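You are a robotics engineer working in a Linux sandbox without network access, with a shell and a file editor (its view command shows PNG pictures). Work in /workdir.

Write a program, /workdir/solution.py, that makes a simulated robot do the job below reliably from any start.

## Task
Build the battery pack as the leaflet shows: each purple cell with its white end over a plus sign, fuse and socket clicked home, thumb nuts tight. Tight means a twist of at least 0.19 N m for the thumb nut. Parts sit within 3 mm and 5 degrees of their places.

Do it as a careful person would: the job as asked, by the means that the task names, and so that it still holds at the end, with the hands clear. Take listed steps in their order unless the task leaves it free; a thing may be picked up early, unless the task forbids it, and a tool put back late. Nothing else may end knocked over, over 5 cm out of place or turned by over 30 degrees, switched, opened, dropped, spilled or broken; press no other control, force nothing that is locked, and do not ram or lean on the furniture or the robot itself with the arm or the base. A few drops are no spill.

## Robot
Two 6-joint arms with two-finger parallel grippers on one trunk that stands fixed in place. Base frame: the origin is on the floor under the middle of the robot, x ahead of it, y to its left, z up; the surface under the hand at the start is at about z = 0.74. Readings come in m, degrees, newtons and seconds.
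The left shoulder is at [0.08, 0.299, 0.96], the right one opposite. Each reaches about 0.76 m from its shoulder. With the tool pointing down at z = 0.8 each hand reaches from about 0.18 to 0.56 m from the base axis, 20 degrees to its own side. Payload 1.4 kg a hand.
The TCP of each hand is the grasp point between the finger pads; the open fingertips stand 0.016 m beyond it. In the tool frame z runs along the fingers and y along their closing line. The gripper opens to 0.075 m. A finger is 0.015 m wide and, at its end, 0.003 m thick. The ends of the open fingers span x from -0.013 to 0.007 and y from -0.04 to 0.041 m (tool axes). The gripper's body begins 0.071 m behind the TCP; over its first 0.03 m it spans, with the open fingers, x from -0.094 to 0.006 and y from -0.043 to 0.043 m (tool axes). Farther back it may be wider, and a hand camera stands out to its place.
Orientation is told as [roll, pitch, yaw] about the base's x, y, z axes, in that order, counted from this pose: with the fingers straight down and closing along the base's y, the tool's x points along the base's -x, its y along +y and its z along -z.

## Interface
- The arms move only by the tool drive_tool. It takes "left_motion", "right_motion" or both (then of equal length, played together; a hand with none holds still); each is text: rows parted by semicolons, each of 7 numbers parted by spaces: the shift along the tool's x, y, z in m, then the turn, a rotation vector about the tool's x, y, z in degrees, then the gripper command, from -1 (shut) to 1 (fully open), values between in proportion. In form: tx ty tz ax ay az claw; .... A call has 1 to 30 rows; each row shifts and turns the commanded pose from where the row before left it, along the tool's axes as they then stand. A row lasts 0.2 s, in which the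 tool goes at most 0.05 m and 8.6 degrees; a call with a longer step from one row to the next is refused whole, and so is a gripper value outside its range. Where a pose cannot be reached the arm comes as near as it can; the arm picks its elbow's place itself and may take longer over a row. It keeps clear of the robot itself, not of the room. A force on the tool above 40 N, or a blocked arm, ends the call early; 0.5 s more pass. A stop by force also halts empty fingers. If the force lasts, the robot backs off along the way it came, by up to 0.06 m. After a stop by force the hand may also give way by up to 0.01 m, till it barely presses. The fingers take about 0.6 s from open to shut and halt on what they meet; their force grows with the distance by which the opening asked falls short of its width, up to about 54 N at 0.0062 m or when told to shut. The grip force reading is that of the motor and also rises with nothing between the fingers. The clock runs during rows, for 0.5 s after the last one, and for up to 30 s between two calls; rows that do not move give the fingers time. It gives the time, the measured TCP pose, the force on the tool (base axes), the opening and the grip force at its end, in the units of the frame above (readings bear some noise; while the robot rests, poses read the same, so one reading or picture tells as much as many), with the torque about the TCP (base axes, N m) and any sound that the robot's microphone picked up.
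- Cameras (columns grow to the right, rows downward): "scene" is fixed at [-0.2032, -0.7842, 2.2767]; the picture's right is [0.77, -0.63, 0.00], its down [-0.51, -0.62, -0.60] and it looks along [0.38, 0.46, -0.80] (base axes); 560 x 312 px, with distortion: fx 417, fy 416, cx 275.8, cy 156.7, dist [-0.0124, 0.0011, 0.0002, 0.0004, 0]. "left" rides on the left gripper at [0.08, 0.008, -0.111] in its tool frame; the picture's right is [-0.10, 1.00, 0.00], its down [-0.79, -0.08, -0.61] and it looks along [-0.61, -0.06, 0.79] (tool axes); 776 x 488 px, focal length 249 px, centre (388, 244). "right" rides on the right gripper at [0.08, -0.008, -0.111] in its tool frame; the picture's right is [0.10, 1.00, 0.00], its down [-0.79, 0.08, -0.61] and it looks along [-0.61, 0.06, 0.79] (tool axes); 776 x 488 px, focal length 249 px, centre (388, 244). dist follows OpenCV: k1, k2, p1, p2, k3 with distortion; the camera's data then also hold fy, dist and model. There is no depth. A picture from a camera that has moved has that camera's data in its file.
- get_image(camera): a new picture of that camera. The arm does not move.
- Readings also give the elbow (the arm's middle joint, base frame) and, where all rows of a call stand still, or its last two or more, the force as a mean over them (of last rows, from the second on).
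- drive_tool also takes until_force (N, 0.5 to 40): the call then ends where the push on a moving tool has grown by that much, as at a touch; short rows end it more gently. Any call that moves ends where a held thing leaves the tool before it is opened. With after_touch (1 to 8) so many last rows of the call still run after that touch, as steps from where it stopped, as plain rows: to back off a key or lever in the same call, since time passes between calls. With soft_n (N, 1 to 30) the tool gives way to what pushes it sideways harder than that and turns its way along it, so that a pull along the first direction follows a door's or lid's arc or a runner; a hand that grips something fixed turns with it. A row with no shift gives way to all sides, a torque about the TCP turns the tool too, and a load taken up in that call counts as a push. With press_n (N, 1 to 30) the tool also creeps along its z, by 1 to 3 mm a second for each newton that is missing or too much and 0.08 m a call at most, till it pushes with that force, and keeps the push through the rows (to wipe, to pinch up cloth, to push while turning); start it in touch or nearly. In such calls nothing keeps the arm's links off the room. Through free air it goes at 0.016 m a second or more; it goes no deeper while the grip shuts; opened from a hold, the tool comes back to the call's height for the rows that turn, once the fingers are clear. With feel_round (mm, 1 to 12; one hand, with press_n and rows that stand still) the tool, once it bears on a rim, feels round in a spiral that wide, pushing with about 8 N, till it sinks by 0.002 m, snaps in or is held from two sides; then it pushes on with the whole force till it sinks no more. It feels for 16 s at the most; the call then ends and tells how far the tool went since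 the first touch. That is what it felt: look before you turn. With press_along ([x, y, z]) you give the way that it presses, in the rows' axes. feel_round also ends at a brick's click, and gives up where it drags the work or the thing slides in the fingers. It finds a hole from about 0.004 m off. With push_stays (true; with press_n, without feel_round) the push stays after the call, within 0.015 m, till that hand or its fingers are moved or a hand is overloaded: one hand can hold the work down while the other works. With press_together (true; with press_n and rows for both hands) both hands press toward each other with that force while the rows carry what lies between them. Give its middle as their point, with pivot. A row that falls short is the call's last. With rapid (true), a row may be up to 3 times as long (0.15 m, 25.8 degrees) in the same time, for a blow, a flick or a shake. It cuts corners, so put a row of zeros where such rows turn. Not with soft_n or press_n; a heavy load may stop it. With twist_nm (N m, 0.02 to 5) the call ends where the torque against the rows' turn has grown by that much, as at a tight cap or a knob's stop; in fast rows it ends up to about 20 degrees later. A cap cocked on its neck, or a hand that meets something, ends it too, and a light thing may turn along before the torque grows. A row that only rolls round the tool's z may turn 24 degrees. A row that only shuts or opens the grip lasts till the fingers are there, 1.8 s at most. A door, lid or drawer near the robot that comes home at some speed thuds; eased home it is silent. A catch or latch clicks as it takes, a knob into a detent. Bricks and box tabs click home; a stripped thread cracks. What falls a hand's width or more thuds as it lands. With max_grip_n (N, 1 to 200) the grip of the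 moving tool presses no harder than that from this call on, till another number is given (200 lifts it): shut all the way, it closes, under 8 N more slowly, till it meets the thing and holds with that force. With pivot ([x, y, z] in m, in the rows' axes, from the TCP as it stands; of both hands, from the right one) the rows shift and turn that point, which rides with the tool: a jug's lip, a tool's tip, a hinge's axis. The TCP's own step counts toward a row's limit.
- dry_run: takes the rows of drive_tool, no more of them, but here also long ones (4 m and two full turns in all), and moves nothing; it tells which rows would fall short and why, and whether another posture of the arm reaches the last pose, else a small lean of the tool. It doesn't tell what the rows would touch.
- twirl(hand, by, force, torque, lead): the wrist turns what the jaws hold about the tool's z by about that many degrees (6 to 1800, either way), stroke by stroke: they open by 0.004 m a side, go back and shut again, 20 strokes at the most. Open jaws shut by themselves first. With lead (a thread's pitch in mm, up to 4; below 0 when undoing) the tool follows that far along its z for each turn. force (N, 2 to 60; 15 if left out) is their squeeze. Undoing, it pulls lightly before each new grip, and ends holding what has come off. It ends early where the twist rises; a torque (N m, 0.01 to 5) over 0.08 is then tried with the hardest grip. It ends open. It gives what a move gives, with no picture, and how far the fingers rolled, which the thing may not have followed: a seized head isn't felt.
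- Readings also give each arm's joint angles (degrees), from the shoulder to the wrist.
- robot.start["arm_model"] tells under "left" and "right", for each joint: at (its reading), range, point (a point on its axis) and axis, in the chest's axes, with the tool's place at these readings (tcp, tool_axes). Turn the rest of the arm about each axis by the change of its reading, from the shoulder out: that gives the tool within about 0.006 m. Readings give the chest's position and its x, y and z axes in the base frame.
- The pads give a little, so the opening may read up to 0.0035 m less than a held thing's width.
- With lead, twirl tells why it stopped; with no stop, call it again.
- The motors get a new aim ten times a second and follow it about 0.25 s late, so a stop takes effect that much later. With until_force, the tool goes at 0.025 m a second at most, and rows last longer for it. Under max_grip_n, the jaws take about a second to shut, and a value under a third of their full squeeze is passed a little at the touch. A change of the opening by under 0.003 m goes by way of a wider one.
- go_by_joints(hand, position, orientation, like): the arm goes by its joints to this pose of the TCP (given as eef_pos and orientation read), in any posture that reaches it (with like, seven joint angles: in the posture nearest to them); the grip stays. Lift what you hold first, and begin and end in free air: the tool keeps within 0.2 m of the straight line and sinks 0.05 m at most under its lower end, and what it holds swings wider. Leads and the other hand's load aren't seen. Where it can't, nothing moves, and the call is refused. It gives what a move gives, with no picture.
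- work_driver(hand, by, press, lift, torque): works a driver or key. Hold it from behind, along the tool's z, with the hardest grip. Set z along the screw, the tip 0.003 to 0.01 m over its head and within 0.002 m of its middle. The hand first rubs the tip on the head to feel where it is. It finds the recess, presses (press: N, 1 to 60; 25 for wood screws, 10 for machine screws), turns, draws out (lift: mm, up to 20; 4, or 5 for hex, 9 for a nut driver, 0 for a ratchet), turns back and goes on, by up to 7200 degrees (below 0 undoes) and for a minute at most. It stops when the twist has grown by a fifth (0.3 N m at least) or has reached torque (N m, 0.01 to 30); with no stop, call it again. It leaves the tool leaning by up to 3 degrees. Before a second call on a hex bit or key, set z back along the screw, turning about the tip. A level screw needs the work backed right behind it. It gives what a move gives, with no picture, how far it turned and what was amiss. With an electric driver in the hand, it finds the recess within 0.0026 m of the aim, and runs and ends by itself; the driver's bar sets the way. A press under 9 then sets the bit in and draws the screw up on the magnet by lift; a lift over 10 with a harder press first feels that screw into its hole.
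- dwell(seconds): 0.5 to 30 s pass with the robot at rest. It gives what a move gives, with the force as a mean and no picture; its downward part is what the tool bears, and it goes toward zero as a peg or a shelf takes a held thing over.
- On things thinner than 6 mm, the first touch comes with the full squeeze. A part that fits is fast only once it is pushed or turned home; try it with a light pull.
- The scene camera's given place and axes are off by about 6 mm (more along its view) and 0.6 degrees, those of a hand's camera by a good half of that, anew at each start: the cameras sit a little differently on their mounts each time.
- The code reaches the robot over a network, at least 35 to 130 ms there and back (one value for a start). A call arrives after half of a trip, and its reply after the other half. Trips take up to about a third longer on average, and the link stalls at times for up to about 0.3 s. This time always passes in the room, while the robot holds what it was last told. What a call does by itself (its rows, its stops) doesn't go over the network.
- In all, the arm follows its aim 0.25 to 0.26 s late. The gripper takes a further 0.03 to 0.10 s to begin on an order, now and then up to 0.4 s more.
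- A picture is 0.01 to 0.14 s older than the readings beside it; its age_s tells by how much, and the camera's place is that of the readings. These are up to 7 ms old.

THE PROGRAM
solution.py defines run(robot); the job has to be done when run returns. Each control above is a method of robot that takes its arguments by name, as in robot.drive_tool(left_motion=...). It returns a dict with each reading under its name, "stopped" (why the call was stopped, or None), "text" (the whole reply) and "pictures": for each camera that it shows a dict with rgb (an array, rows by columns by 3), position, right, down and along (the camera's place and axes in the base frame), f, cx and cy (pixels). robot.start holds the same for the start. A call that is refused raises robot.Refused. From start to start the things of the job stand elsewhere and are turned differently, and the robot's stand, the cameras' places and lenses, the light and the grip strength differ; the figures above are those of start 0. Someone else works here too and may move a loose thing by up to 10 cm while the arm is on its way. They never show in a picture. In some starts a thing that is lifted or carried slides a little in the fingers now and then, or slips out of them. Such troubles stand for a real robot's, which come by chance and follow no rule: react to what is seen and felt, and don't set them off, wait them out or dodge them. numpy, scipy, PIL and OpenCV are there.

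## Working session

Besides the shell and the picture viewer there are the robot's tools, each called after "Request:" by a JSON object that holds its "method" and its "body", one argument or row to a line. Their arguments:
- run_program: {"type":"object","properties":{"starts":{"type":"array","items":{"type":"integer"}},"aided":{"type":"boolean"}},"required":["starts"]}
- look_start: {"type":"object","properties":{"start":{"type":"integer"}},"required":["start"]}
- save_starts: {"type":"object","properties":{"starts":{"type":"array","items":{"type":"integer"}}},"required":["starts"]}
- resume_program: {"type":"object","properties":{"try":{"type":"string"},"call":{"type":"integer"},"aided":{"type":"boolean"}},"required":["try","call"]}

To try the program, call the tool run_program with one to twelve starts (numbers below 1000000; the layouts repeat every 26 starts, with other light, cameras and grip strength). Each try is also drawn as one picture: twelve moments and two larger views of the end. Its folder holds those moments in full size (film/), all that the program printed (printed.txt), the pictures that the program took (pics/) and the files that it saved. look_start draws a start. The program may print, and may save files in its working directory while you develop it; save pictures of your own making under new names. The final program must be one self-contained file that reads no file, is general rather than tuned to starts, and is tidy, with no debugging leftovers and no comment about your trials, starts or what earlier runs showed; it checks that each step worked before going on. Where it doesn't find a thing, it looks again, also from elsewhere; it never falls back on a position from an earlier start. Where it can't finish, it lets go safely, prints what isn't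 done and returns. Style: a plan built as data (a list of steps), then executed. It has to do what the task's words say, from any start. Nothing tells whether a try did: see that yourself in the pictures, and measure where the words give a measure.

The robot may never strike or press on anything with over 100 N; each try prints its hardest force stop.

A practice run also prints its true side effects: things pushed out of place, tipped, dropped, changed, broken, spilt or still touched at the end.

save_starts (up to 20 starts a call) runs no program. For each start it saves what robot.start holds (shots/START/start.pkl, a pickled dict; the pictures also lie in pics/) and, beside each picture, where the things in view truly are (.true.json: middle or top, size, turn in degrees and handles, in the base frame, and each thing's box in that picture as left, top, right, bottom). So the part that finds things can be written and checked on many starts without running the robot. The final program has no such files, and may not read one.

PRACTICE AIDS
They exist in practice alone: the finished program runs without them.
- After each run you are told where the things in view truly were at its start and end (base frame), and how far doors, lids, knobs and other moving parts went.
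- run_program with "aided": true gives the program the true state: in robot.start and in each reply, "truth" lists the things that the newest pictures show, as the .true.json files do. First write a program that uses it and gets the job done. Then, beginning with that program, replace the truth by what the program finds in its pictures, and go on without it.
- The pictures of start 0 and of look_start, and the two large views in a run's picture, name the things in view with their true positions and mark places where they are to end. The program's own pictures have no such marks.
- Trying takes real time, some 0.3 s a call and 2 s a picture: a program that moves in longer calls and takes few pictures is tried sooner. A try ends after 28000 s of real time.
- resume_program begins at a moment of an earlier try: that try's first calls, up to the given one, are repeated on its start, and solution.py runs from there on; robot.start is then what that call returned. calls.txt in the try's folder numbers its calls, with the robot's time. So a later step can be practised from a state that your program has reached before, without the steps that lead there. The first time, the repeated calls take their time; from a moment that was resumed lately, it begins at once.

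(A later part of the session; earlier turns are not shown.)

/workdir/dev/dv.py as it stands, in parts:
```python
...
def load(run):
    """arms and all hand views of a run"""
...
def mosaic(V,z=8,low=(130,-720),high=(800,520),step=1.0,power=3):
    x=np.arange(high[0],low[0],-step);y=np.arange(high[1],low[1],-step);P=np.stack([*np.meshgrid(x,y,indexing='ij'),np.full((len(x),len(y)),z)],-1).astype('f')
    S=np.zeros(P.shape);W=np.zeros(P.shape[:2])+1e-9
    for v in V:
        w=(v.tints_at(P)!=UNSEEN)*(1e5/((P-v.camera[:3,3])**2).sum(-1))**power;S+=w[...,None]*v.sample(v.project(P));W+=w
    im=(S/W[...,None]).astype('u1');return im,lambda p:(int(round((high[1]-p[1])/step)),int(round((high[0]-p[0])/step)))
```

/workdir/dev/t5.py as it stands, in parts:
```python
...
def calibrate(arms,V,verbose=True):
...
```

```bash
cd /workdir; cat dev/src/e_parts.py dev/src/f_calib.py dev/rec.py dev/dv.py dev/t4.py dev/t5.py dev/hfit.py solution.py
```

```text
from c_vision import *  # dev

# ---------------------------------------------------------------- the housing
# Its frame: the origin on the bench under its middle, x toward the blue wall, y toward the cell bay.

PLASTIC, INK, STEEL, WHITE = (185, 188, 192), (22, 22, 24), (215, 215, 220), (225, 226, 228)
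RED_PAINT, BLUE_PAINT = (200, 50, 45), (40, 75, 170)
FLOOR = 7.6
CELL_YS = 118.0 - 22.23 * np.arange(8)
PLUS_SIDES = (1, 1, -1, -1, 1, 1, -1, -1)
STUDS = grid((27.3, -27.3), (144.1, -144.1))


def housing_shape():
    solids = [box((-58.4, 58.4), (-176.1, 176.1), (0, 3.1), (150, 152, 155), 6),
              box((-40, 40), (-131, 130.8), (3.1, FLOOR), (140, 142, 146), 0),
              box((-43.1, 43.1), (139, 157.2), (3.1, 41.2), PLASTIC, 3),
              box((-43.1, 43.1), (-157.2, -131), (3.1, 41.2), PLASTIC, 3),
              box((-43.1, 43.1), (130.8, 139), (3.1, 26.3), PLASTIC),
              box((-40, 40), (-54.8, -50.2), (FLOOR, 26.3), PLASTIC),
              box((-40, 40), (-58.5, -54.8), (FLOOR, 35.1), PLASTIC),
              box((0, 4.9), (-124.9, -64.8), (FLOOR, 19.4), PLASTIC),
              box((-36.5, -8), (-80, -69.4), (FLOOR, 20.4), INK, 2),
              box((-40, -19.6), (-91.7, -89.2), (FLOOR, 23.9), PLASTIC, 2),
              box((-40, -19.6), (-118.4, -115.9), (FLOOR, 23.9), PLASTIC, 2),
              box((-22.1, -19.6), (-118.4, -89.2), (FLOOR, 23.9), PLASTIC, 2)]
    for s, paint in ((1, BLUE_PAINT), (-1, RED_PAINT)):
        solids += [box((s * 40.9, s * 43.1), (-131, 130.8), (3.1, 29.7), PLASTIC, 5),
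                   box((s * 39.6, s * 41), (-131, 130.8), (3.1, 28.2), PLASTIC, 0),
                   box((s * 40.9, s * 43.1), (-50.2, 130.8), (29.7, 29.8), paint, 5),
                   box((s * 10.9, s * 43.1), (130.8, 139), (26.3, 41.4), PLASTIC, 3),
                   box((s * 10.9, s * 39.9), (-54.8, -50.2), (26.3, 34.9), PLASTIC, 3),
                   box((-50, 50), (s * 157.8, s * 169.5), (3.1, 14.6), INK)]
        solids += [box((s * 43.5, s * 55.1), (t * 133.7, t * 157.8), (3.1, 14.6), INK) for t in (1, -1)]
    solids += [rod(2, stud, 3, (41.2, 57.2), STEEL, 2) for stud in STUDS]
    solids += [rod(2, (30.9, y), 4.8, (FLOOR, 19.5), PLASTIC) for y in (-68.5, -120.8)]
    solids += [box((-32.2, 32.2), (y - 1.2, y + 1.2), (FLOOR, 17.1), PLASTIC, 5)
               for y in np.r_[CELL_YS + 11.11, CELL_YS[-1] - 11.11]]
    for y, s in zip(CELL_YS, PLUS_SIDES):
        solids += [box((s * 4.3, s * 31), (y - 7.8, y + 7.8), (FLOOR, FLOOR + 0.1), INK, 3),
                   box((s * 8.3, s * 18.9), (y - 1.3, y + 1.3), (FLOOR, FLOOR + 0.15), WHITE, 2.5),
                   box((s * 12.3, s * 14.9), (y - 5.3, y + 5.3), (FLOOR, FLOOR + 0.2), WHITE, 2.5)]
    return Shape(solids)


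HOUSING = housing_shape()
HOUSING_PATTERN = (
    (2, (RED,), 30, grid(-42, np.arange(-46, 128, 8))),
    (-1, (RED,), 30, grid((-42, -54, -30), np.arange(-130, -55, 10))),
    (1, (GREY, PALE), 41, grid((-36, -12, 12, 36), (-150, -137, 143, 152))),
    (1, (BLACK, DARK), 14, np.vstack([grid(np.arange(-45, 46, 15), (-164, 164)), grid(-50, (-150, -140, 140, 150))])),
    (1, (BLACK, DARK), 8, np.array([(s * x, y) for y, s in zip(CELL_YS, PLUS_SIDES) for x in (22, 27)])),
    (-1, (BENCH,), 20, grid((-30, 0, 25), np.arange(-150, 151, 30))))
from d_hand import *  # dev
from e_parts import *  # dev

# ---------------------------------------------------------------- calibration

EDGE_NOISE = 1.0


def moved_to(information, origin, pivot):
    """The information of a nudge about `origin`, for a nudge about `pivot`."""
    lever = np.eye(6)
    lever[:3, 3:] = np.cross(origin - pivot, np.eye(3))
    return lever.T @ information @ lever


def measure_mount(arm, views):
    """Finds from the fingers' outlines how the camera sits on the hand; gives how well it is known."""
    prior = stiffness(3.5, 0.4)

    def finger_edges(mount, reach):
        found = []
        for view in views:
            bare = copy.copy(view)
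            bare.camera, bare.riders = np.eye(4), []
            edges = Edges(bare, hand_shape(view.gap), inv(mount))
            edges.search(inv(mount), reach)
            found.append(edges)
        return found

    def settle(mount):
        for reach in (7, 4, 2.5, 1.5):
            found = finger_edges(mount, reach)
            for scale in (0.8 * reach, 0.5 * reach, 0.5 * reach):
                hand, told = inv(mount), arm.told_mount[:3, :3]
                terms = [edges.equations(hand, scale) for edges in found]
                lever = np.eye(6)
                lever[:3, 3:] = np.cross(hand[:3, 3], np.eye(3))
                lever = -lever @ np.kron(np.eye(2), told.T)
                information = lever.T @ sum(t[0] for t in terms) @ lever / EDGE_NOISE ** 2 + prior
                pull = lever.T @ sum(t[1] for t in terms) / EDGE_NOISE ** 2 + prior @ difference(arm.told_mount, mount)
                mount = nudged(mount, np.linalg.solve(information, pull))
        return sum(edges.support(inv(mount)) for edges in found), mount, information

    starts = [arm.told_mount @ shift(x, y) for x, y in ((0, 0), (4, 0), (-4, 0), (0, 5), (0, -5))]
    _, arm.mount, information = max(map(settle, starts), key=lambda result: result[0])
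    return information


class Calibration:
    """The housing's pose and each arm's errors, such that they explain all sightings of the housing."""

    WOBBLE = np.linalg.inv(stiffness(0.6, 0.1))

    def __init__(self, arms, mount_information, housing):
        self.arms, self.housing = arms, housing
        self.sightings = {arm: [] for arm in arms}
        self.first_housing, self.first_mounts = housing, {arm: arm.mount for arm in arms}
        blocks = [stiffness(np.array([50, 50, 4]), np.array([0.1, 0.1, 10]))]
        for arm in arms:
            blocks += [np.diag(OFFSET_SPREAD ** -2.0), np.diag(GIVE_SPREAD ** -2.0), mount_information[arm]]
        self.prior = block_diag(*blocks)
        self.values = np.zeros(len(self.prior))

    def adopt(self, values):
        self.housing = nudged(self.first_housing, values[:6])
        for arm, own in zip(self.arms, values[6:].reshape(-1, 3, 6)):
            arm.offsets, arm.give = own[0], USUAL_GIVE + own[1]
            arm.mount = nudged(self.first_mounts[arm], own[2])

    def add(self, view, fit):
        information = moved_to(fit.information / EDGE_NOISE ** 2, fit.pose[:3, 3], view.camera[:3, 3])
        spread = np.linalg.inv(information + stiffness(100, 30)) + self.WOBBLE
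        view.sighting = inv(fit.pose) @ view.camera, self.WOBBLE @ np.linalg.inv(spread)
        self.sightings[view.arm].append((view.joints, view.sighting[0], np.linalg.cholesky(np.linalg.inv(spread)).T))
        self.solve()

    def misses(self, arm):
        joints, cameras, roots = map(np.array, zip(*self.sightings[arm]))
        return np.einsum("nij,nj->ni", roots, difference(arm.tool_at(joints) @ arm.mount, self.housing @ cameras))

    def solve(self):
        for _ in range(2):
            normal, pull = self.prior.copy(), -self.prior @ self.values
            for number, arm in enumerate(self.arms):
                if not self.sightings[arm]:
                    continue
                own = np.r_[0:6, 6 + 18 * number:24 + 18 * number]
                trials = []
                for change in np.vstack([np.eye(len(self.values))[own] * 1e-4, np.zeros(len(self.values))]):
                    self.adopt(self.values + change)
                    trials.append(self.misses(arm))
                miss = trials[-1]
                size = (miss ** 2).sum(1, keepdims=True)
                weight = 1 / np.sqrt(1 + size / max(15, 2 * np.median(size), size[-1, 0] * (len(size) < 4)))
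                jacobian = ((np.array(trials[:-1]) - miss) * weight).reshape(len(own), -1) / 1e-4
                normal[np.ix_(own, own)] += jacobian @ jacobian.T
                pull[own] -= jacobian @ (miss * weight).ravel()
            self.values = self.values + np.linalg.solve(normal, pull)
            self.adopt(self.values)

    def situate(self, view):
        """Sets the view's camera pose from the calibration and from what the view itself shows of the housing."""
        view.arm.situate(view)
        if view.sighting:
            camera, gain = view.sighting
            view.camera = nudged(view.camera, gain @ difference(self.housing @ camera, view.camera))
import pickle,numpy as np,cv2,glob,os,time
class Recorder:
    """logs calls and replies (pictures by number) so that a run can be replayed offline"""
    def __init__(s,robot,n0=0):
        s._r=robot;s.start=robot.start;s.Refused=robot.Refused;s.f=open('rec.pkl','wb');s.n=n0;s._dump('start',{},robot.start);s.truth=robot.start.get('truth')
    def _dump(s,name,kw,r):
        r=dict(r)
        if r.get('pictures'): r['pictures']={k:{**p,'rgb':s.n if name!='start' else cv2.imencode('.png',p['rgb'])[1]} for k,p in r['pictures'].items()}
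        pickle.dump((name,kw,r),s.f);s.f.flush()
    def __getattr__(s,name):
        def call(**kw):
            r=getattr(s._r,name)(**kw);s.n+=1;s._dump(name,kw,r);s.last=r
            if r.get('truth'): s.truth=r['truth']
            return r
        return call
def folder(run): return sorted(glob.glob('/workdir/runs/%s*'%run))[0] if not os.path.isdir(run) else run
def log(run):
    L=[];f=open(folder(run)+'/rec.pkl','rb')
    try:
        while 1: L.append(pickle.load(f))
    except (EOFError,pickle.UnpicklingError): pass
    F=sorted(glob.glob(folder(run)+'/pics/*.png'),key=lambda f:int(os.path.basename(f).split('_')[0]));G=[l for l in L if l[0]=='get_image']
    F=[f for f in F if not os.path.basename(f).startswith('000_')];F=F[len(F)-len(G):] if len(F)>len(G)+1 else F
    for l,f in zip(G,F): l[2]['pictures'][l[1]['camera']]['rgb']=f
    for k,p in L[0][2].get('pictures',{}).items():
        if isinstance(p['rgb'],int): p['rgb']=folder(run)+'/pics/000_%s.png'%k
    return L
def fill(run,r):
    r=dict(r)
    if r.get('pictures'): r['pictures']={k:{**p,'rgb':np.ascontiguousarray(cv2.imread(p['rgb'])[...,::-1]) if isinstance(p['rgb'],str) else cv2.imdecode(p['rgb'],1)} for k,p in r['pictures'].items()}
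    return r
class End(BaseException): pass
class Replay:
    class Refused(Exception): pass
    def __init__(s,run,stop=None): s.run=run;s.L=log(run);s.start=fill(run,s.L[0][2]);s.n=0;s.stop=stop
    def __getattr__(s,name):
        def call(**kw):
            k=s.n+1
            if name=='get_image':
                while k<len(s.L) and s.L[k][0]!=name: k+=1
            elif k<len(s.L) and s.L[k][0]=='get_image': return s.last
            if k>=len(s.L) or (s.stop and k>s.stop): raise End()
            s.n=k;r=fill(s.run,s.L[k][2])
            if name!='get_image': s.last=r
            return r
        return call
import sys; sys.path.insert(0,'/workdir/dev/src')
from rec import *
from d_hand import *
from hfit import draw,sheet,dims
def load(run):
    """arms and all hand views of a run"""
    R=Replay(run);arms={s:Arm(R,s) for s in('left','right')};V=[]
    for n,(name,kw,r) in enumerate(R.L):
        if name=='get_image' and kw['camera'] in arms:
            R.n=n-1;v=arms[kw['camera']].look();v.n=n;V.append(v)
        elif 'left_eef_pos' in r:
            for a in arms.values(): a.read(r)
    return arms,V
def truth(s):
    import json;T={}
    for f in glob.glob(f'/workdir/shots/{s}/pics/*.true.json'):
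        for t in json.load(open(f))['things']: T[t['name'],tuple(t['centre'])]=t
    return [(t['name'],np.array(t['centre'])*1e3-[0,0,740],t) for t in T.values()]
PAL=np.array([(0,90,90),(255,0,255),(90,170,255),(170,255,255),(230,230,230),(110,100,70),(0,0,0),(255,0,0),(255,140,0),(255,255,0),(0,200,0),(0,0,255),(140,0,200)],'u1')
def mosaic(V,z=8,low=(130,-720),high=(800,520),step=1.0,power=3):
    x=np.arange(high[0],low[0],-step);y=np.arange(high[1],low[1],-step);P=np.stack([*np.meshgrid(x,y,indexing='ij'),np.full((len(x),len(y)),z)],-1).astype('f')
    S=np.zeros(P.shape);W=np.zeros(P.shape[:2])+1e-9
    for v in V:
        w=(v.tints_at(P)!=UNSEEN)*(1e5/((P-v.camera[:3,3])**2).sum(-1))**power;S+=w[...,None]*v.sample(v.project(P));W+=w
    im=(S/W[...,None]).astype('u1');return im,lambda p:(int(round((high[1]-p[1])/step)),int(round((high[0]-p[0])/step)))
import sys; sys.path.insert(0,'/workdir/dev/src')
from d_hand import *
from rec import Recorder
import time
SURVEY=[(y,x,f) for k,y in enumerate((430,220,20)) for x,f in [(250,-8),(380,0),(470,15),(520,30)][::1-2*(k%2)]]
def run(robot):
    robot=Recorder(robot);t=time.time()
    for side in('left','right'):
        a=Arm(robot,side);home=a.joints
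        for k,(y,x,f) in enumerate(SURVEY):
            y=y-20 if side=='left' else -y-70
            az=np.degrees(np.arctan2(y-300*a.sign,x-60))
            for back in range(0,200,10):
                q=a.joints_for(tool_pose((x-back,y,190),az*.4,f))
                if slack(q)>8: break
            a.opening=(75,50,25,8)[k%4];a.follow(q,40);a.look()
            if a.stopped or back: print(side,k,back,a.stopped)
        a.opening=75;a.follow(home,40)
    print(time.time()-t)
from dv import *
from f_calib import *
def calibrate(arms,V,verbose=True):
    t=time.time();arms=list(arms.values())
    info={a:measure_mount(a,[v for v in V if v.arm is a][:6]) for a in arms}
    if verbose: print('mount',[difference(a.mount,a.told_mount)*[1,1,1,57,57,57] for a in arms],round(time.time()-t,1))
    cal=None
    for a in arms:
        own=[v for v in V if v.arm is a];M=[]
        for v in own:
            a.situate(v);M+=[(s,h,v) for s,h in Overhead([v],(300,-420),(720,320)).search(HOUSING_PATTERN,np.arange(-20,21,2),1,0)]
        M.sort(key=lambda m:-m[0]);F=[(Fit([v],HOUSING,h,stiffness(12,3),reaches=(7,5,3,1.5)),v,s) for s,h,v in M[:3]]
        if verbose: print([(v.n,round(s,2),round(f.share,2),f.count,f.pose[:3,3].round()) for f,v,s in F],round(time.time()-t,1))
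        f,v,_=max(F,key=lambda x:x[0].share*x[0].support)
        cal=cal or Calibration(arms,info,shift(*f.pose[:2,3])@turn(Z,heading(f.pose[:3,0])));cal.add(v,f)
    for rnd in range(2):
        for v in sorted(V,key=lambda v:min(np.abs(v.joints-s[0]).max() for s in cal.sightings[v.arm])):
            if v.sighting: continue
            cal.situate(v);f=Fit([v],HOUSING,cal.housing,stiffness(4,1),reaches=(5,3,1.5))
            if verbose: print('(%d %.2f %d)'%(v.n,f.share,f.count),end='')
            if f.share>.55 and f.support>120: cal.add(v,f)
    for v in V: cal.situate(v)
    print('\nH',cal.housing[:3,3],heading(cal.housing[:3,0]).round(2),round(time.time()-t,1))
    for a in arms: print(a.side,len(cal.sightings[a]),a.offsets,a.give,difference(a.mount,cal.first_mounts[a])*[1,1,1,57,57,57],np.sqrt((cal.misses(a)**2).mean()).round(2))
    return cal
if __name__=='__main__':
    for run in sys.argv[1:]: calibrate(*load(run))
import sys; sys.path.insert(0,'/workdir/dev/src')
from c_vision import *
import pickle,json,time
np.set_printoptions(suppress=True,precision=2,linewidth=170)
G,K,RED,BLUE,W,ST=(185,188,192),(22,22,24),(200,50,45),(40,75,170),(200,203,208),(215,215,220)
FL=(140,142,146)
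P0=dict(L=155.6,Wd=42,wi=39,zb=3.5,zf=7.5,zw=30,ze=43,yl=137.4,yn=129,zn=43,nx=10.6,znb=27,c0=116.8,rh=1,rx=32.5,zr=15.5,p0=-49.6,p1=-54.7,p2=-57.8,zp=37.5,zp2=37.5,yr=-129.2,
 sx=27,sy=142,sr=3,zs=58,px=30.2,py0=-67.6,py1=-118,zso=18,b0=-64,b1=-123,bx0=-.3,bx1=4.6,zbr=18,f0=-68.7,f1=-79.2,fx0=-8.2,fx1=-36,zh=17.5,k0=-88,k1=-117,kx=-19.3,kt=2.6,zk=23.5,
 lw=7.5,l0=3.7,l1=30,pc=13,pl=5.3,pw=1.15,BL=173,BW=58,j0=156.5,j1=167,jx=49,zj=15,jy=132,jx0=43,jx1=54,bz=22,pxw=39,nxw=42,sor=4)
def housing(p):
    globals().update({'_'+k:v for k,v in p.items()})
    S=[box((-_BW,_BW),(-_BL,_BL),(0,_zb),(150,152,155),6),box((-_wi,_wi),(_yr,_yn),(_zb,_zf),FL,0),
       box((-_Wd,_Wd),(_yl,_L),(_zb,_ze),G,3),box((-_Wd,_Wd),(-_L,_yr),(_zb,_ze),G,3),
       box((-_Wd,_Wd),(_yn,_yl),(_zb,_znb),G),box((-_wi,_wi),(_p1,_p0),(_zf,_znb),G),box((-_wi,_wi),(_p2,_p1),(_zf,_zp2),G),
       box((_bx0,_bx1),(_b1,_b0),(_zf,_zbr),G),box((_fx1,_fx0),(_f1,_f0),(_zf,_zh),K,2),
       box((-_wi,_kx),(_k0-_kt,_k0),(_zf,_zk),G,2),box((-_wi,_kx),(_k1,_k1+_kt),(_zf,_zk),G,2),box((_kx-_kt,_kx),(_k1,_k0),(_zf,_zk),G,2)]
    for s,c in((1,BLUE),(-1,RED)):
        S+=[box((s*_wi,s*_Wd),(_yr,_yn),(_zb,_zw),G,5),box((s*_nx,s*_nxw),(_yn,_yl),(_znb,_zn),G,3),box((s*_nx,s*_pxw),(_p1,_p0),(_znb,_zp),G,3),
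            box((s*_wi,s*_Wd),(_p0,_yn),(_zw,_zw+.1),c,5),
            box((-_jx,_jx),(s*_j0,s*_j1),(_zb,_zj),K)]
        for t in(1,-1): S+=[rod(2,(s*_sx,t*_sy),_sr,(_ze,_zs),ST,2),box((s*_jx0,s*_jx1),(t*_jy,t*_j0),(_zb,_zj),K)]
    for y in(_py0,_py1): S+=[rod(2,(_px,y),_sor,(_zf,_zso),G)]
    for i in range(8):
        y=_c0-22*i;s=(1,1,-1,-1)[i%4]
        S+=[box((s*_l0,s*_l1),(y-_lw,y+_lw),(_zf,_zf+.1),K,3),box((s*_pc-_pl,s*_pc+_pl),(y-_pw,y+_pw),(_zf,_zf+.15),W,2.5),box((s*_pc-_pw,s*_pc+_pw),(y-_pl,y+_pl),(_zf,_zf+.2),W,2.5)]
    for i in range(9):
        y=_c0+11-22*i;S+=[box((-_rx,_rx),(y-_rh,y+_rh),(_zf,_zr),G,5)]
    return Shape(S)
def draw(v,E,at,sc=2,roi=None,rot=True):
    im=cv2.resize(v.rgb,None,fx=sc,fy=sc,interpolation=cv2.INTER_CUBIC)
    for e,a in zip(E,at):
        px=v.project(apply(a,e.points));m=e.misses(a)
        for p,n,w,d in zip(px,e.normals,e.weight,m):
            c=(0,255,0) if w>.3 and abs(d)<.6 else (255,255,0) if w>.3 else (255,0,255);t=np.array([-n[1],n[0]])*.5
            cv2.line(im,*[tuple((((p+k*t)+.5)*sc*16-8).astype(int)) for k in(1,-1)],c,1,cv2.LINE_AA,4)
    if roi is None:
        px=np.vstack([v.project(apply(a,e.points)) for e,a in zip(E,at)]);roi=(*np.maximum(px.min(0)-12,0).astype(int),*(px.max(0)+12).astype(int))
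    im=im[int(roi[1]*sc):int(roi[3]*sc),int(roi[0]*sc):int(roi[2]*sc)]
    return np.ascontiguousarray(im[::-1,::-1]) if rot else im
def sheet(ims,cols,name='a'):
    H=max(i.shape[0] for i in ims);W=max(i.shape[1] for i in ims)
    ims=[np.pad(i,((0,H-i.shape[0]),(0,W-i.shape[1]),(0,0))) for i in ims]
    while len(ims)%cols: ims.append(ims[0]*0)
    cv2.imwrite(f'/workdir/v/{name}.png',np.vstack([np.hstack(ims[i:i+cols]) for i in range(0,len(ims),cols)])[...,::-1])
import a_geom
def dims(build,p,items,reach,free,fixed=(),sig=3,show=False):
    """items: [view,pose,others]; joint step in dimensions and (if free) per-item poses"""
    keys=[k for k in p if k not in fixed];counts=[];oa=a_geom.along
    sh=build(p);alt=[]
    for k in keys:
        for h in(1e-4,-1e-4):
            s=build({**p,k:p[k]+h})
            if len(s.points)==len(sh.points) and len(s.spine)==len(sh.spine): break
        alt.append((s,h))
    H=np.eye(len(keys))/sig**2;g=np.zeros(len(keys));back=[];tot=[0,0]
    for it in items:
        v,at,oth=it[:3];e=Edges(v,sh,at,oth,most=1500)
        if len(e.points)<5: back.append(None);continue
        e.search(at,reach);m=e.misses(at);w=e.weight/(1+(m/(.45*reach))**2)**2;tot[0]+=e.support(at);tot[1]+=len(m)
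        eye=(inv(at)@v.camera)[:3,3];f=lambda P,a=at:(v.project(apply(a,P))*e.normals).sum(1);f0=f(e.points)
        Jd=np.array([(f(s.outline(eye)[0][e.index])-f0)/h for s,h in alt]).T
        Jp=np.array([(f(e.points,nudged(at,d*1e-5))-f0)/1e-5 for d in np.eye(6)]).T
        A=np.linalg.inv((Jp.T*w)@Jp+free);B=(Jp.T*w)@Jd;gp=-(Jp.T*w)@m
        H+=(Jd.T*w)@Jd-B.T@A@B;g+=-(Jd.T*w)@m-B.T@A@gp;back.append((A,B,gp))
    d=np.linalg.solve(H,g);sd=np.sqrt(np.diag(np.linalg.inv(H)))
    for it,b in zip(items,back):
        if b: it[1]=nudged(it[1],b[0]@(b[2]-b[1]@d))
    p={**p,**{k:p[k]+x for k,x in zip(keys,d)}};print('share %.3f n %d step %.2f'%(tot[0]/tot[1],tot[1],np.abs(d).max()))
    if show: print(' '.join('%s=%.2f%s'%(k,p[k],'' if s<.15 else '(%.1f)'%s) for k,s in zip(keys,sd)))
    return p
GRIP=Shape([hull([(x*k,y*k,k*249) for k in(.2,.3) for x,y in((-130,-45),(130,-45),(-215,90),(215,90),(-150,260),(150,260))],(60,60,60))])
if __name__=='__main__':
    V,_=pickle.load(open('v5.pkl','rb'));items=[]
    H0=shift(490-353*.2353,200-770.5*.2353,-4.5)@turn(Z,.5);p=P0;sh=housing(p)
    for v in V:
        if v['cnt']<60: continue
        w=View(dict(rgb=v['rgb'],f=249.2,cx=388,cy=244),pose(v['t']*1e3-[0,0,740],v['R']));w.riders=[(GRIP,np.eye(4))];w.src=v
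        t=time.time();f=Fit([w],sh,H0,stiffness(1,.3),reaches=(3,2))
        if f.support>150: items.append([w,f.pose,()])
    print(len(items),time.time()-t)
    for r in(4,3,3,2,2,1.5,1.5): p=dims(housing,p,items,r,stiffness(1,.3),fixed=('L','zf') if 0 else('zf','c0'),show=r==1.5)
    pickle.dump((p,[(i[0].src['i'],inv(i[1])@i[0].camera) for i in items]),open('h.pkl','wb'))
    sh=housing(p);ims=[]
    for k in(10,60):
        v,at,_=items[k];e=Edges(v,sh,at,most=3000);e.search(at,1.5);ims.append(draw(v,[e],[at],3))
    sheet(ims,1)
import sys; sys.path.insert(0,'/workdir/dev')
from t4 import run
```

View /workdir/start0/pics/000_scene.png

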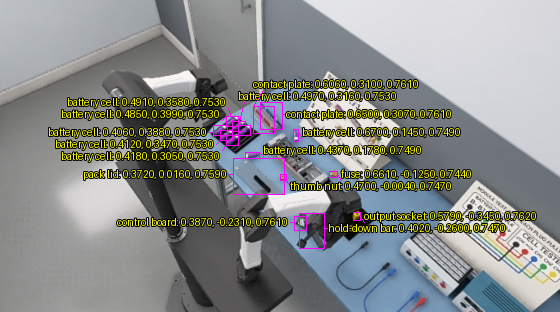

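```bash
cd /workdir; ls runs/014_start0 runs/014_start0/pics runs/008_start0/pics runs/006_start5/pics | head -150 | tr '\n' ' '; python -c "
import json,glob
d=json.load(open(glob.glob('shots/0/pics/*scene.true.json')[0]))
print(d.keys())
for t in d['things']: print(t)
"; cat dev/m.py
```

```text
runs/006_start5/pics: 000_left.json 000_left.png 000_right.json 000_right.png 000_scene.json 000_scene.png 005_left.json 005_left.png 010_left.json 010_left.png 014_left.json 014_left.png 019_left.json 019_left.png 024_left.json 024_left.png 028_left.json 028_left.png 033_left.json 033_left.png 038_left.json 038_left.png 043_left.json 043_left.png 047_left.json 047_left.png 052_left.json 052_left.png 057_left.json 057_left.png 061_left.json 061_left.png 066_left.json 066_left.png 071_left.json 071_left.png 076_left.json 076_left.png 081_left.json 081_left.png 085_left.json 085_left.png 090_left.json 090_left.png 095_left.json 095_left.png 103_right.json 103_right.png 107_right.json 107_right.png 112_right.json 112_right.png 117_right.json 117_right.png 121_right.json 121_right.png 126_right.json 126_right.png 131_right.json 131_right.png 135_right.json 135_right.png 140_right.json 140_right.png 144_right.json 144_right.png 149_right.json 149_right.png 154_right.json 154_right.png 158_right.json 158_right.png 163_right.json 163_right.png 167_right.json 167_right.png 172_right.json 172_right.png 177_right.json 177_right.png  runs/008_start0/pics: 000_left.json 000_left.png 000_right.json 000_right.png 000_scene.json 000_scene.png 006_left.json 006_left.png 012_left.json 012_left.png 018_left.json 018_left.png 023_left.json 023_left.png 029_left.json 029_left.png 035_left.json 035_left.png 041_left.json 041_left.png 047_left.json 047_left.png 053_left.json 053_left.png 059_left.json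 059_left.png 064_left.json 064_left.png 070_left.json 070_left.png 076_left.json 076_left.png 082_left.json 082_left.png 088_left.json 088_left.png 094_left.json 094_left.png 100_left.json 100_left.png 106_left.json 106_left.png 111_left.json 111_left.png 117_left.json 117_left.png 126_right.json 126_right.png 132_right.json 132_right.png 138_right.json 138_right.png 143_right.json 143_right.png 149_right.json 149_right.png 154_right.json 154_right.png 160_right.json 160_right.png 166_right.json 166_right.png 171_right.json 171_right.png 177_right.json 177_right.png 182_right.json dict_keys(['time_s', 'things'])
{'name': 'battery cell', 'centre': [0.485, 0.399, 0.753], 'size': [0.018, 0.065, 0.018], 'yaw': -82.0, 'tilt': 0, 'foot_top_z': [0.744, 0.762], 'box': [226, 116, 238, 126]}
{'name': 'battery cell', 'centre': [0.491, 0.358, 0.753], 'size': [0.018, 0.065, 0.018], 'yaw': -82.0, 'tilt': 0, 'foot_top_z': [0.744, 0.762], 'box': [232, 121, 245, 131]}
{'name': 'battery cell', 'centre': [0.497, 0.316, 0.753], 'size': [0.018, 0.065, 0.018], 'yaw': -82.0, 'tilt': 0, 'foot_top_z': [0.744, 0.762], 'box': [238, 125, 250, 135]}
{'name': 'battery cell', 'centre': [0.67, 0.145, 0.749], 'size': [0.018, 0.065, 0.018], 'yaw': 147.0, 'tilt': 0, 'foot_top_z': [0.74, 0.758], 'box': [293, 129, 298, 141]}
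{'name': 'battery cell', 'centre': [0.406, 0.388, 0.753], 'size': [0.018, 0.065, 0.018], 'yaw': -82.0, 'tilt': 0, 'foot_top_z': [0.744, 0.762], 'box': [213, 125, 227, 135]}
{'name': 'battery cell', 'centre': [0.412, 0.347, 0.753], 'size': [0.018, 0.065, 0.018], 'yaw': -82.0, 'tilt': 0, 'foot_top_z': [0.744, 0.762], 'box': [220, 130, 232, 140]}
{'name': 'battery cell', 'centre': [0.418, 0.305, 0.753], 'size': [0.018, 0.065, 0.018], 'yaw': -82.0, 'tilt': 0, 'foot_top_z': [0.744, 0.762], 'box': [226, 135, 238, 145]}
{'name': 'battery cell', 'centre': [0.437, 0.178, 0.749], 'size': [0.018, 0.065, 0.018], 'yaw': -112.0, 'tilt': 101, 'foot_top_z': [0.739, 0.76], 'box': [245, 152, 259, 158]}
{'name': 'contact plate', 'centre': [0.606, 0.31, 0.761], 'size': [0.179, 0.005, 0.032], 'yaw': -94.0, 'tilt': 0, 'foot_top_z': [0.745, 0.777], 'box': [253, 106, 274, 133]}
{'name': 'contact plate', 'centre': [0.65, 0.307, 0.761], 'size': [0.179, 0.005, 0.032], 'yaw': -94.0, 'tilt': 0, 'foot_top_z': [0.745, 0.777], 'box': [260, 102, 282, 129]}
{'name': 'control board', 'centre': [0.387, -0.231, 0.761], 'size': [0.064, 0.038, 0.02], 'yaw': -72.0, 'tilt': 20, 'foot_top_z': [0.74, 0.781], 'box': [294, 216, 306, 230]}
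{'name': 'hold-down bar', 'centre': [0.402, -0.26, 0.747], 'size': [0.192, 0.02, 0.014], 'yaw': -103.0, 'tilt': 0, 'foot_top_z': [0.74, 0.754], 'box': [299, 213, 324, 248]}
{'name': 'pack lid', 'centre': [0.372, 0.016, 0.759], 'size': [0.312, 0.087, 0.038], 'yaw': -87.0, 'tilt': 0, 'foot_top_z': [0.74, 0.777], 'box': [233, 158, 284, 194]}
{'name': 'fuse', 'centre': [0.661, -0.125, 0.744], 'size': [0.009, 0.026, 0.03], 'yaw': -67.0, 'tilt': 90, 'foot_top_z': [0.74, 0.749], 'box': [329, 171, 337, 177]}
{'name': 'output socket', 'centre': [0.579, -0.345, 0.762], 'size': [0.022, 0.016, 0.032], 'yaw': 168.0, 'tilt': 0, 'foot_top_z': [0.746, 0.778], 'box': [353, 212, 360, 220]}
{'name': 'thumb nut', 'centre': [0.47, -0.004, 0.747], 'size': [0.026, 0.026, 0.015], 'yaw': 88.0, 'tilt': 0, 'foot_top_z': [0.74, 0.755], 'box': [280, 174, 286, 180]}
import sys,cv2,numpy as np
# usage: m.py out scale cols file[:x0,y0,x1,y1][:r] ...
out,sc,cols=sys.argv[1],float(sys.argv[2]),int(sys.argv[3]); ims=[]
for a in sys.argv[4:]:
    p=a.split(':'); im=cv2.imread(p[0])
    if len(p)>1 and p[1]:
        x0,y0,x1,y1=map(int,p[1].split(',')); im=im[y0:y1,x0:x1]
    if len(p)>2: im=im[::-1,::-1]
    im=cv2.resize(im,None,fx=sc,fy=sc,interpolation=cv2.INTER_CUBIC if sc>1 else cv2.INTER_AREA)
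    cv2.putText(im,p[0].split('/')[-1][:-4],(3,14),0,.5,(0,255,255),1); ims.append(im)
H=max(i.shape[0] for i in ims);W=max(i.shape[1] for i in ims)
ims=[np.pad(i,((0,H-i.shape[0]),(0,W-i.shape[1]),(0,0))) for i in ims]
while len(ims)%cols: ims.append(ims[0]*0)
cv2.imwrite('/workdir/v/'+out+'.png',np.vstack([np.hstack(ims[i:i+cols]) for i in range(0,len(ims),cols)]))
```

```bash
cd /workdir/dev; cat > q.py <<'E'
from t5 import *
arms,V=load('014_start0');cal=calibrate(arms,V,False)
im,px=mosaic(V,8,low=(250,-480),high=(760,480),step=.75)
cv2.imwrite('/workdir/v/a.png',im[...,::-1])
E
python q.py
```

```text
H [580.08  16.66  -8.38] -0.18 7.8
left 11 [-0.56  0.88 -1.25 -2.28 -1.52  2.03] [0.   0.05 0.1  0.28 0.86 0.  ] [ 0.2  -0.04  0.1  -0.01 -0.11 -0.01] 1.14
right 10 [-0.75  1.37 -0.9  -2.38 -1.86 -4.45] [0.   0.01 0.06 0.56 0.8  0.  ] [ 0.23  0.04  0.12  0.01 -0.12  0.01] 0.97
```

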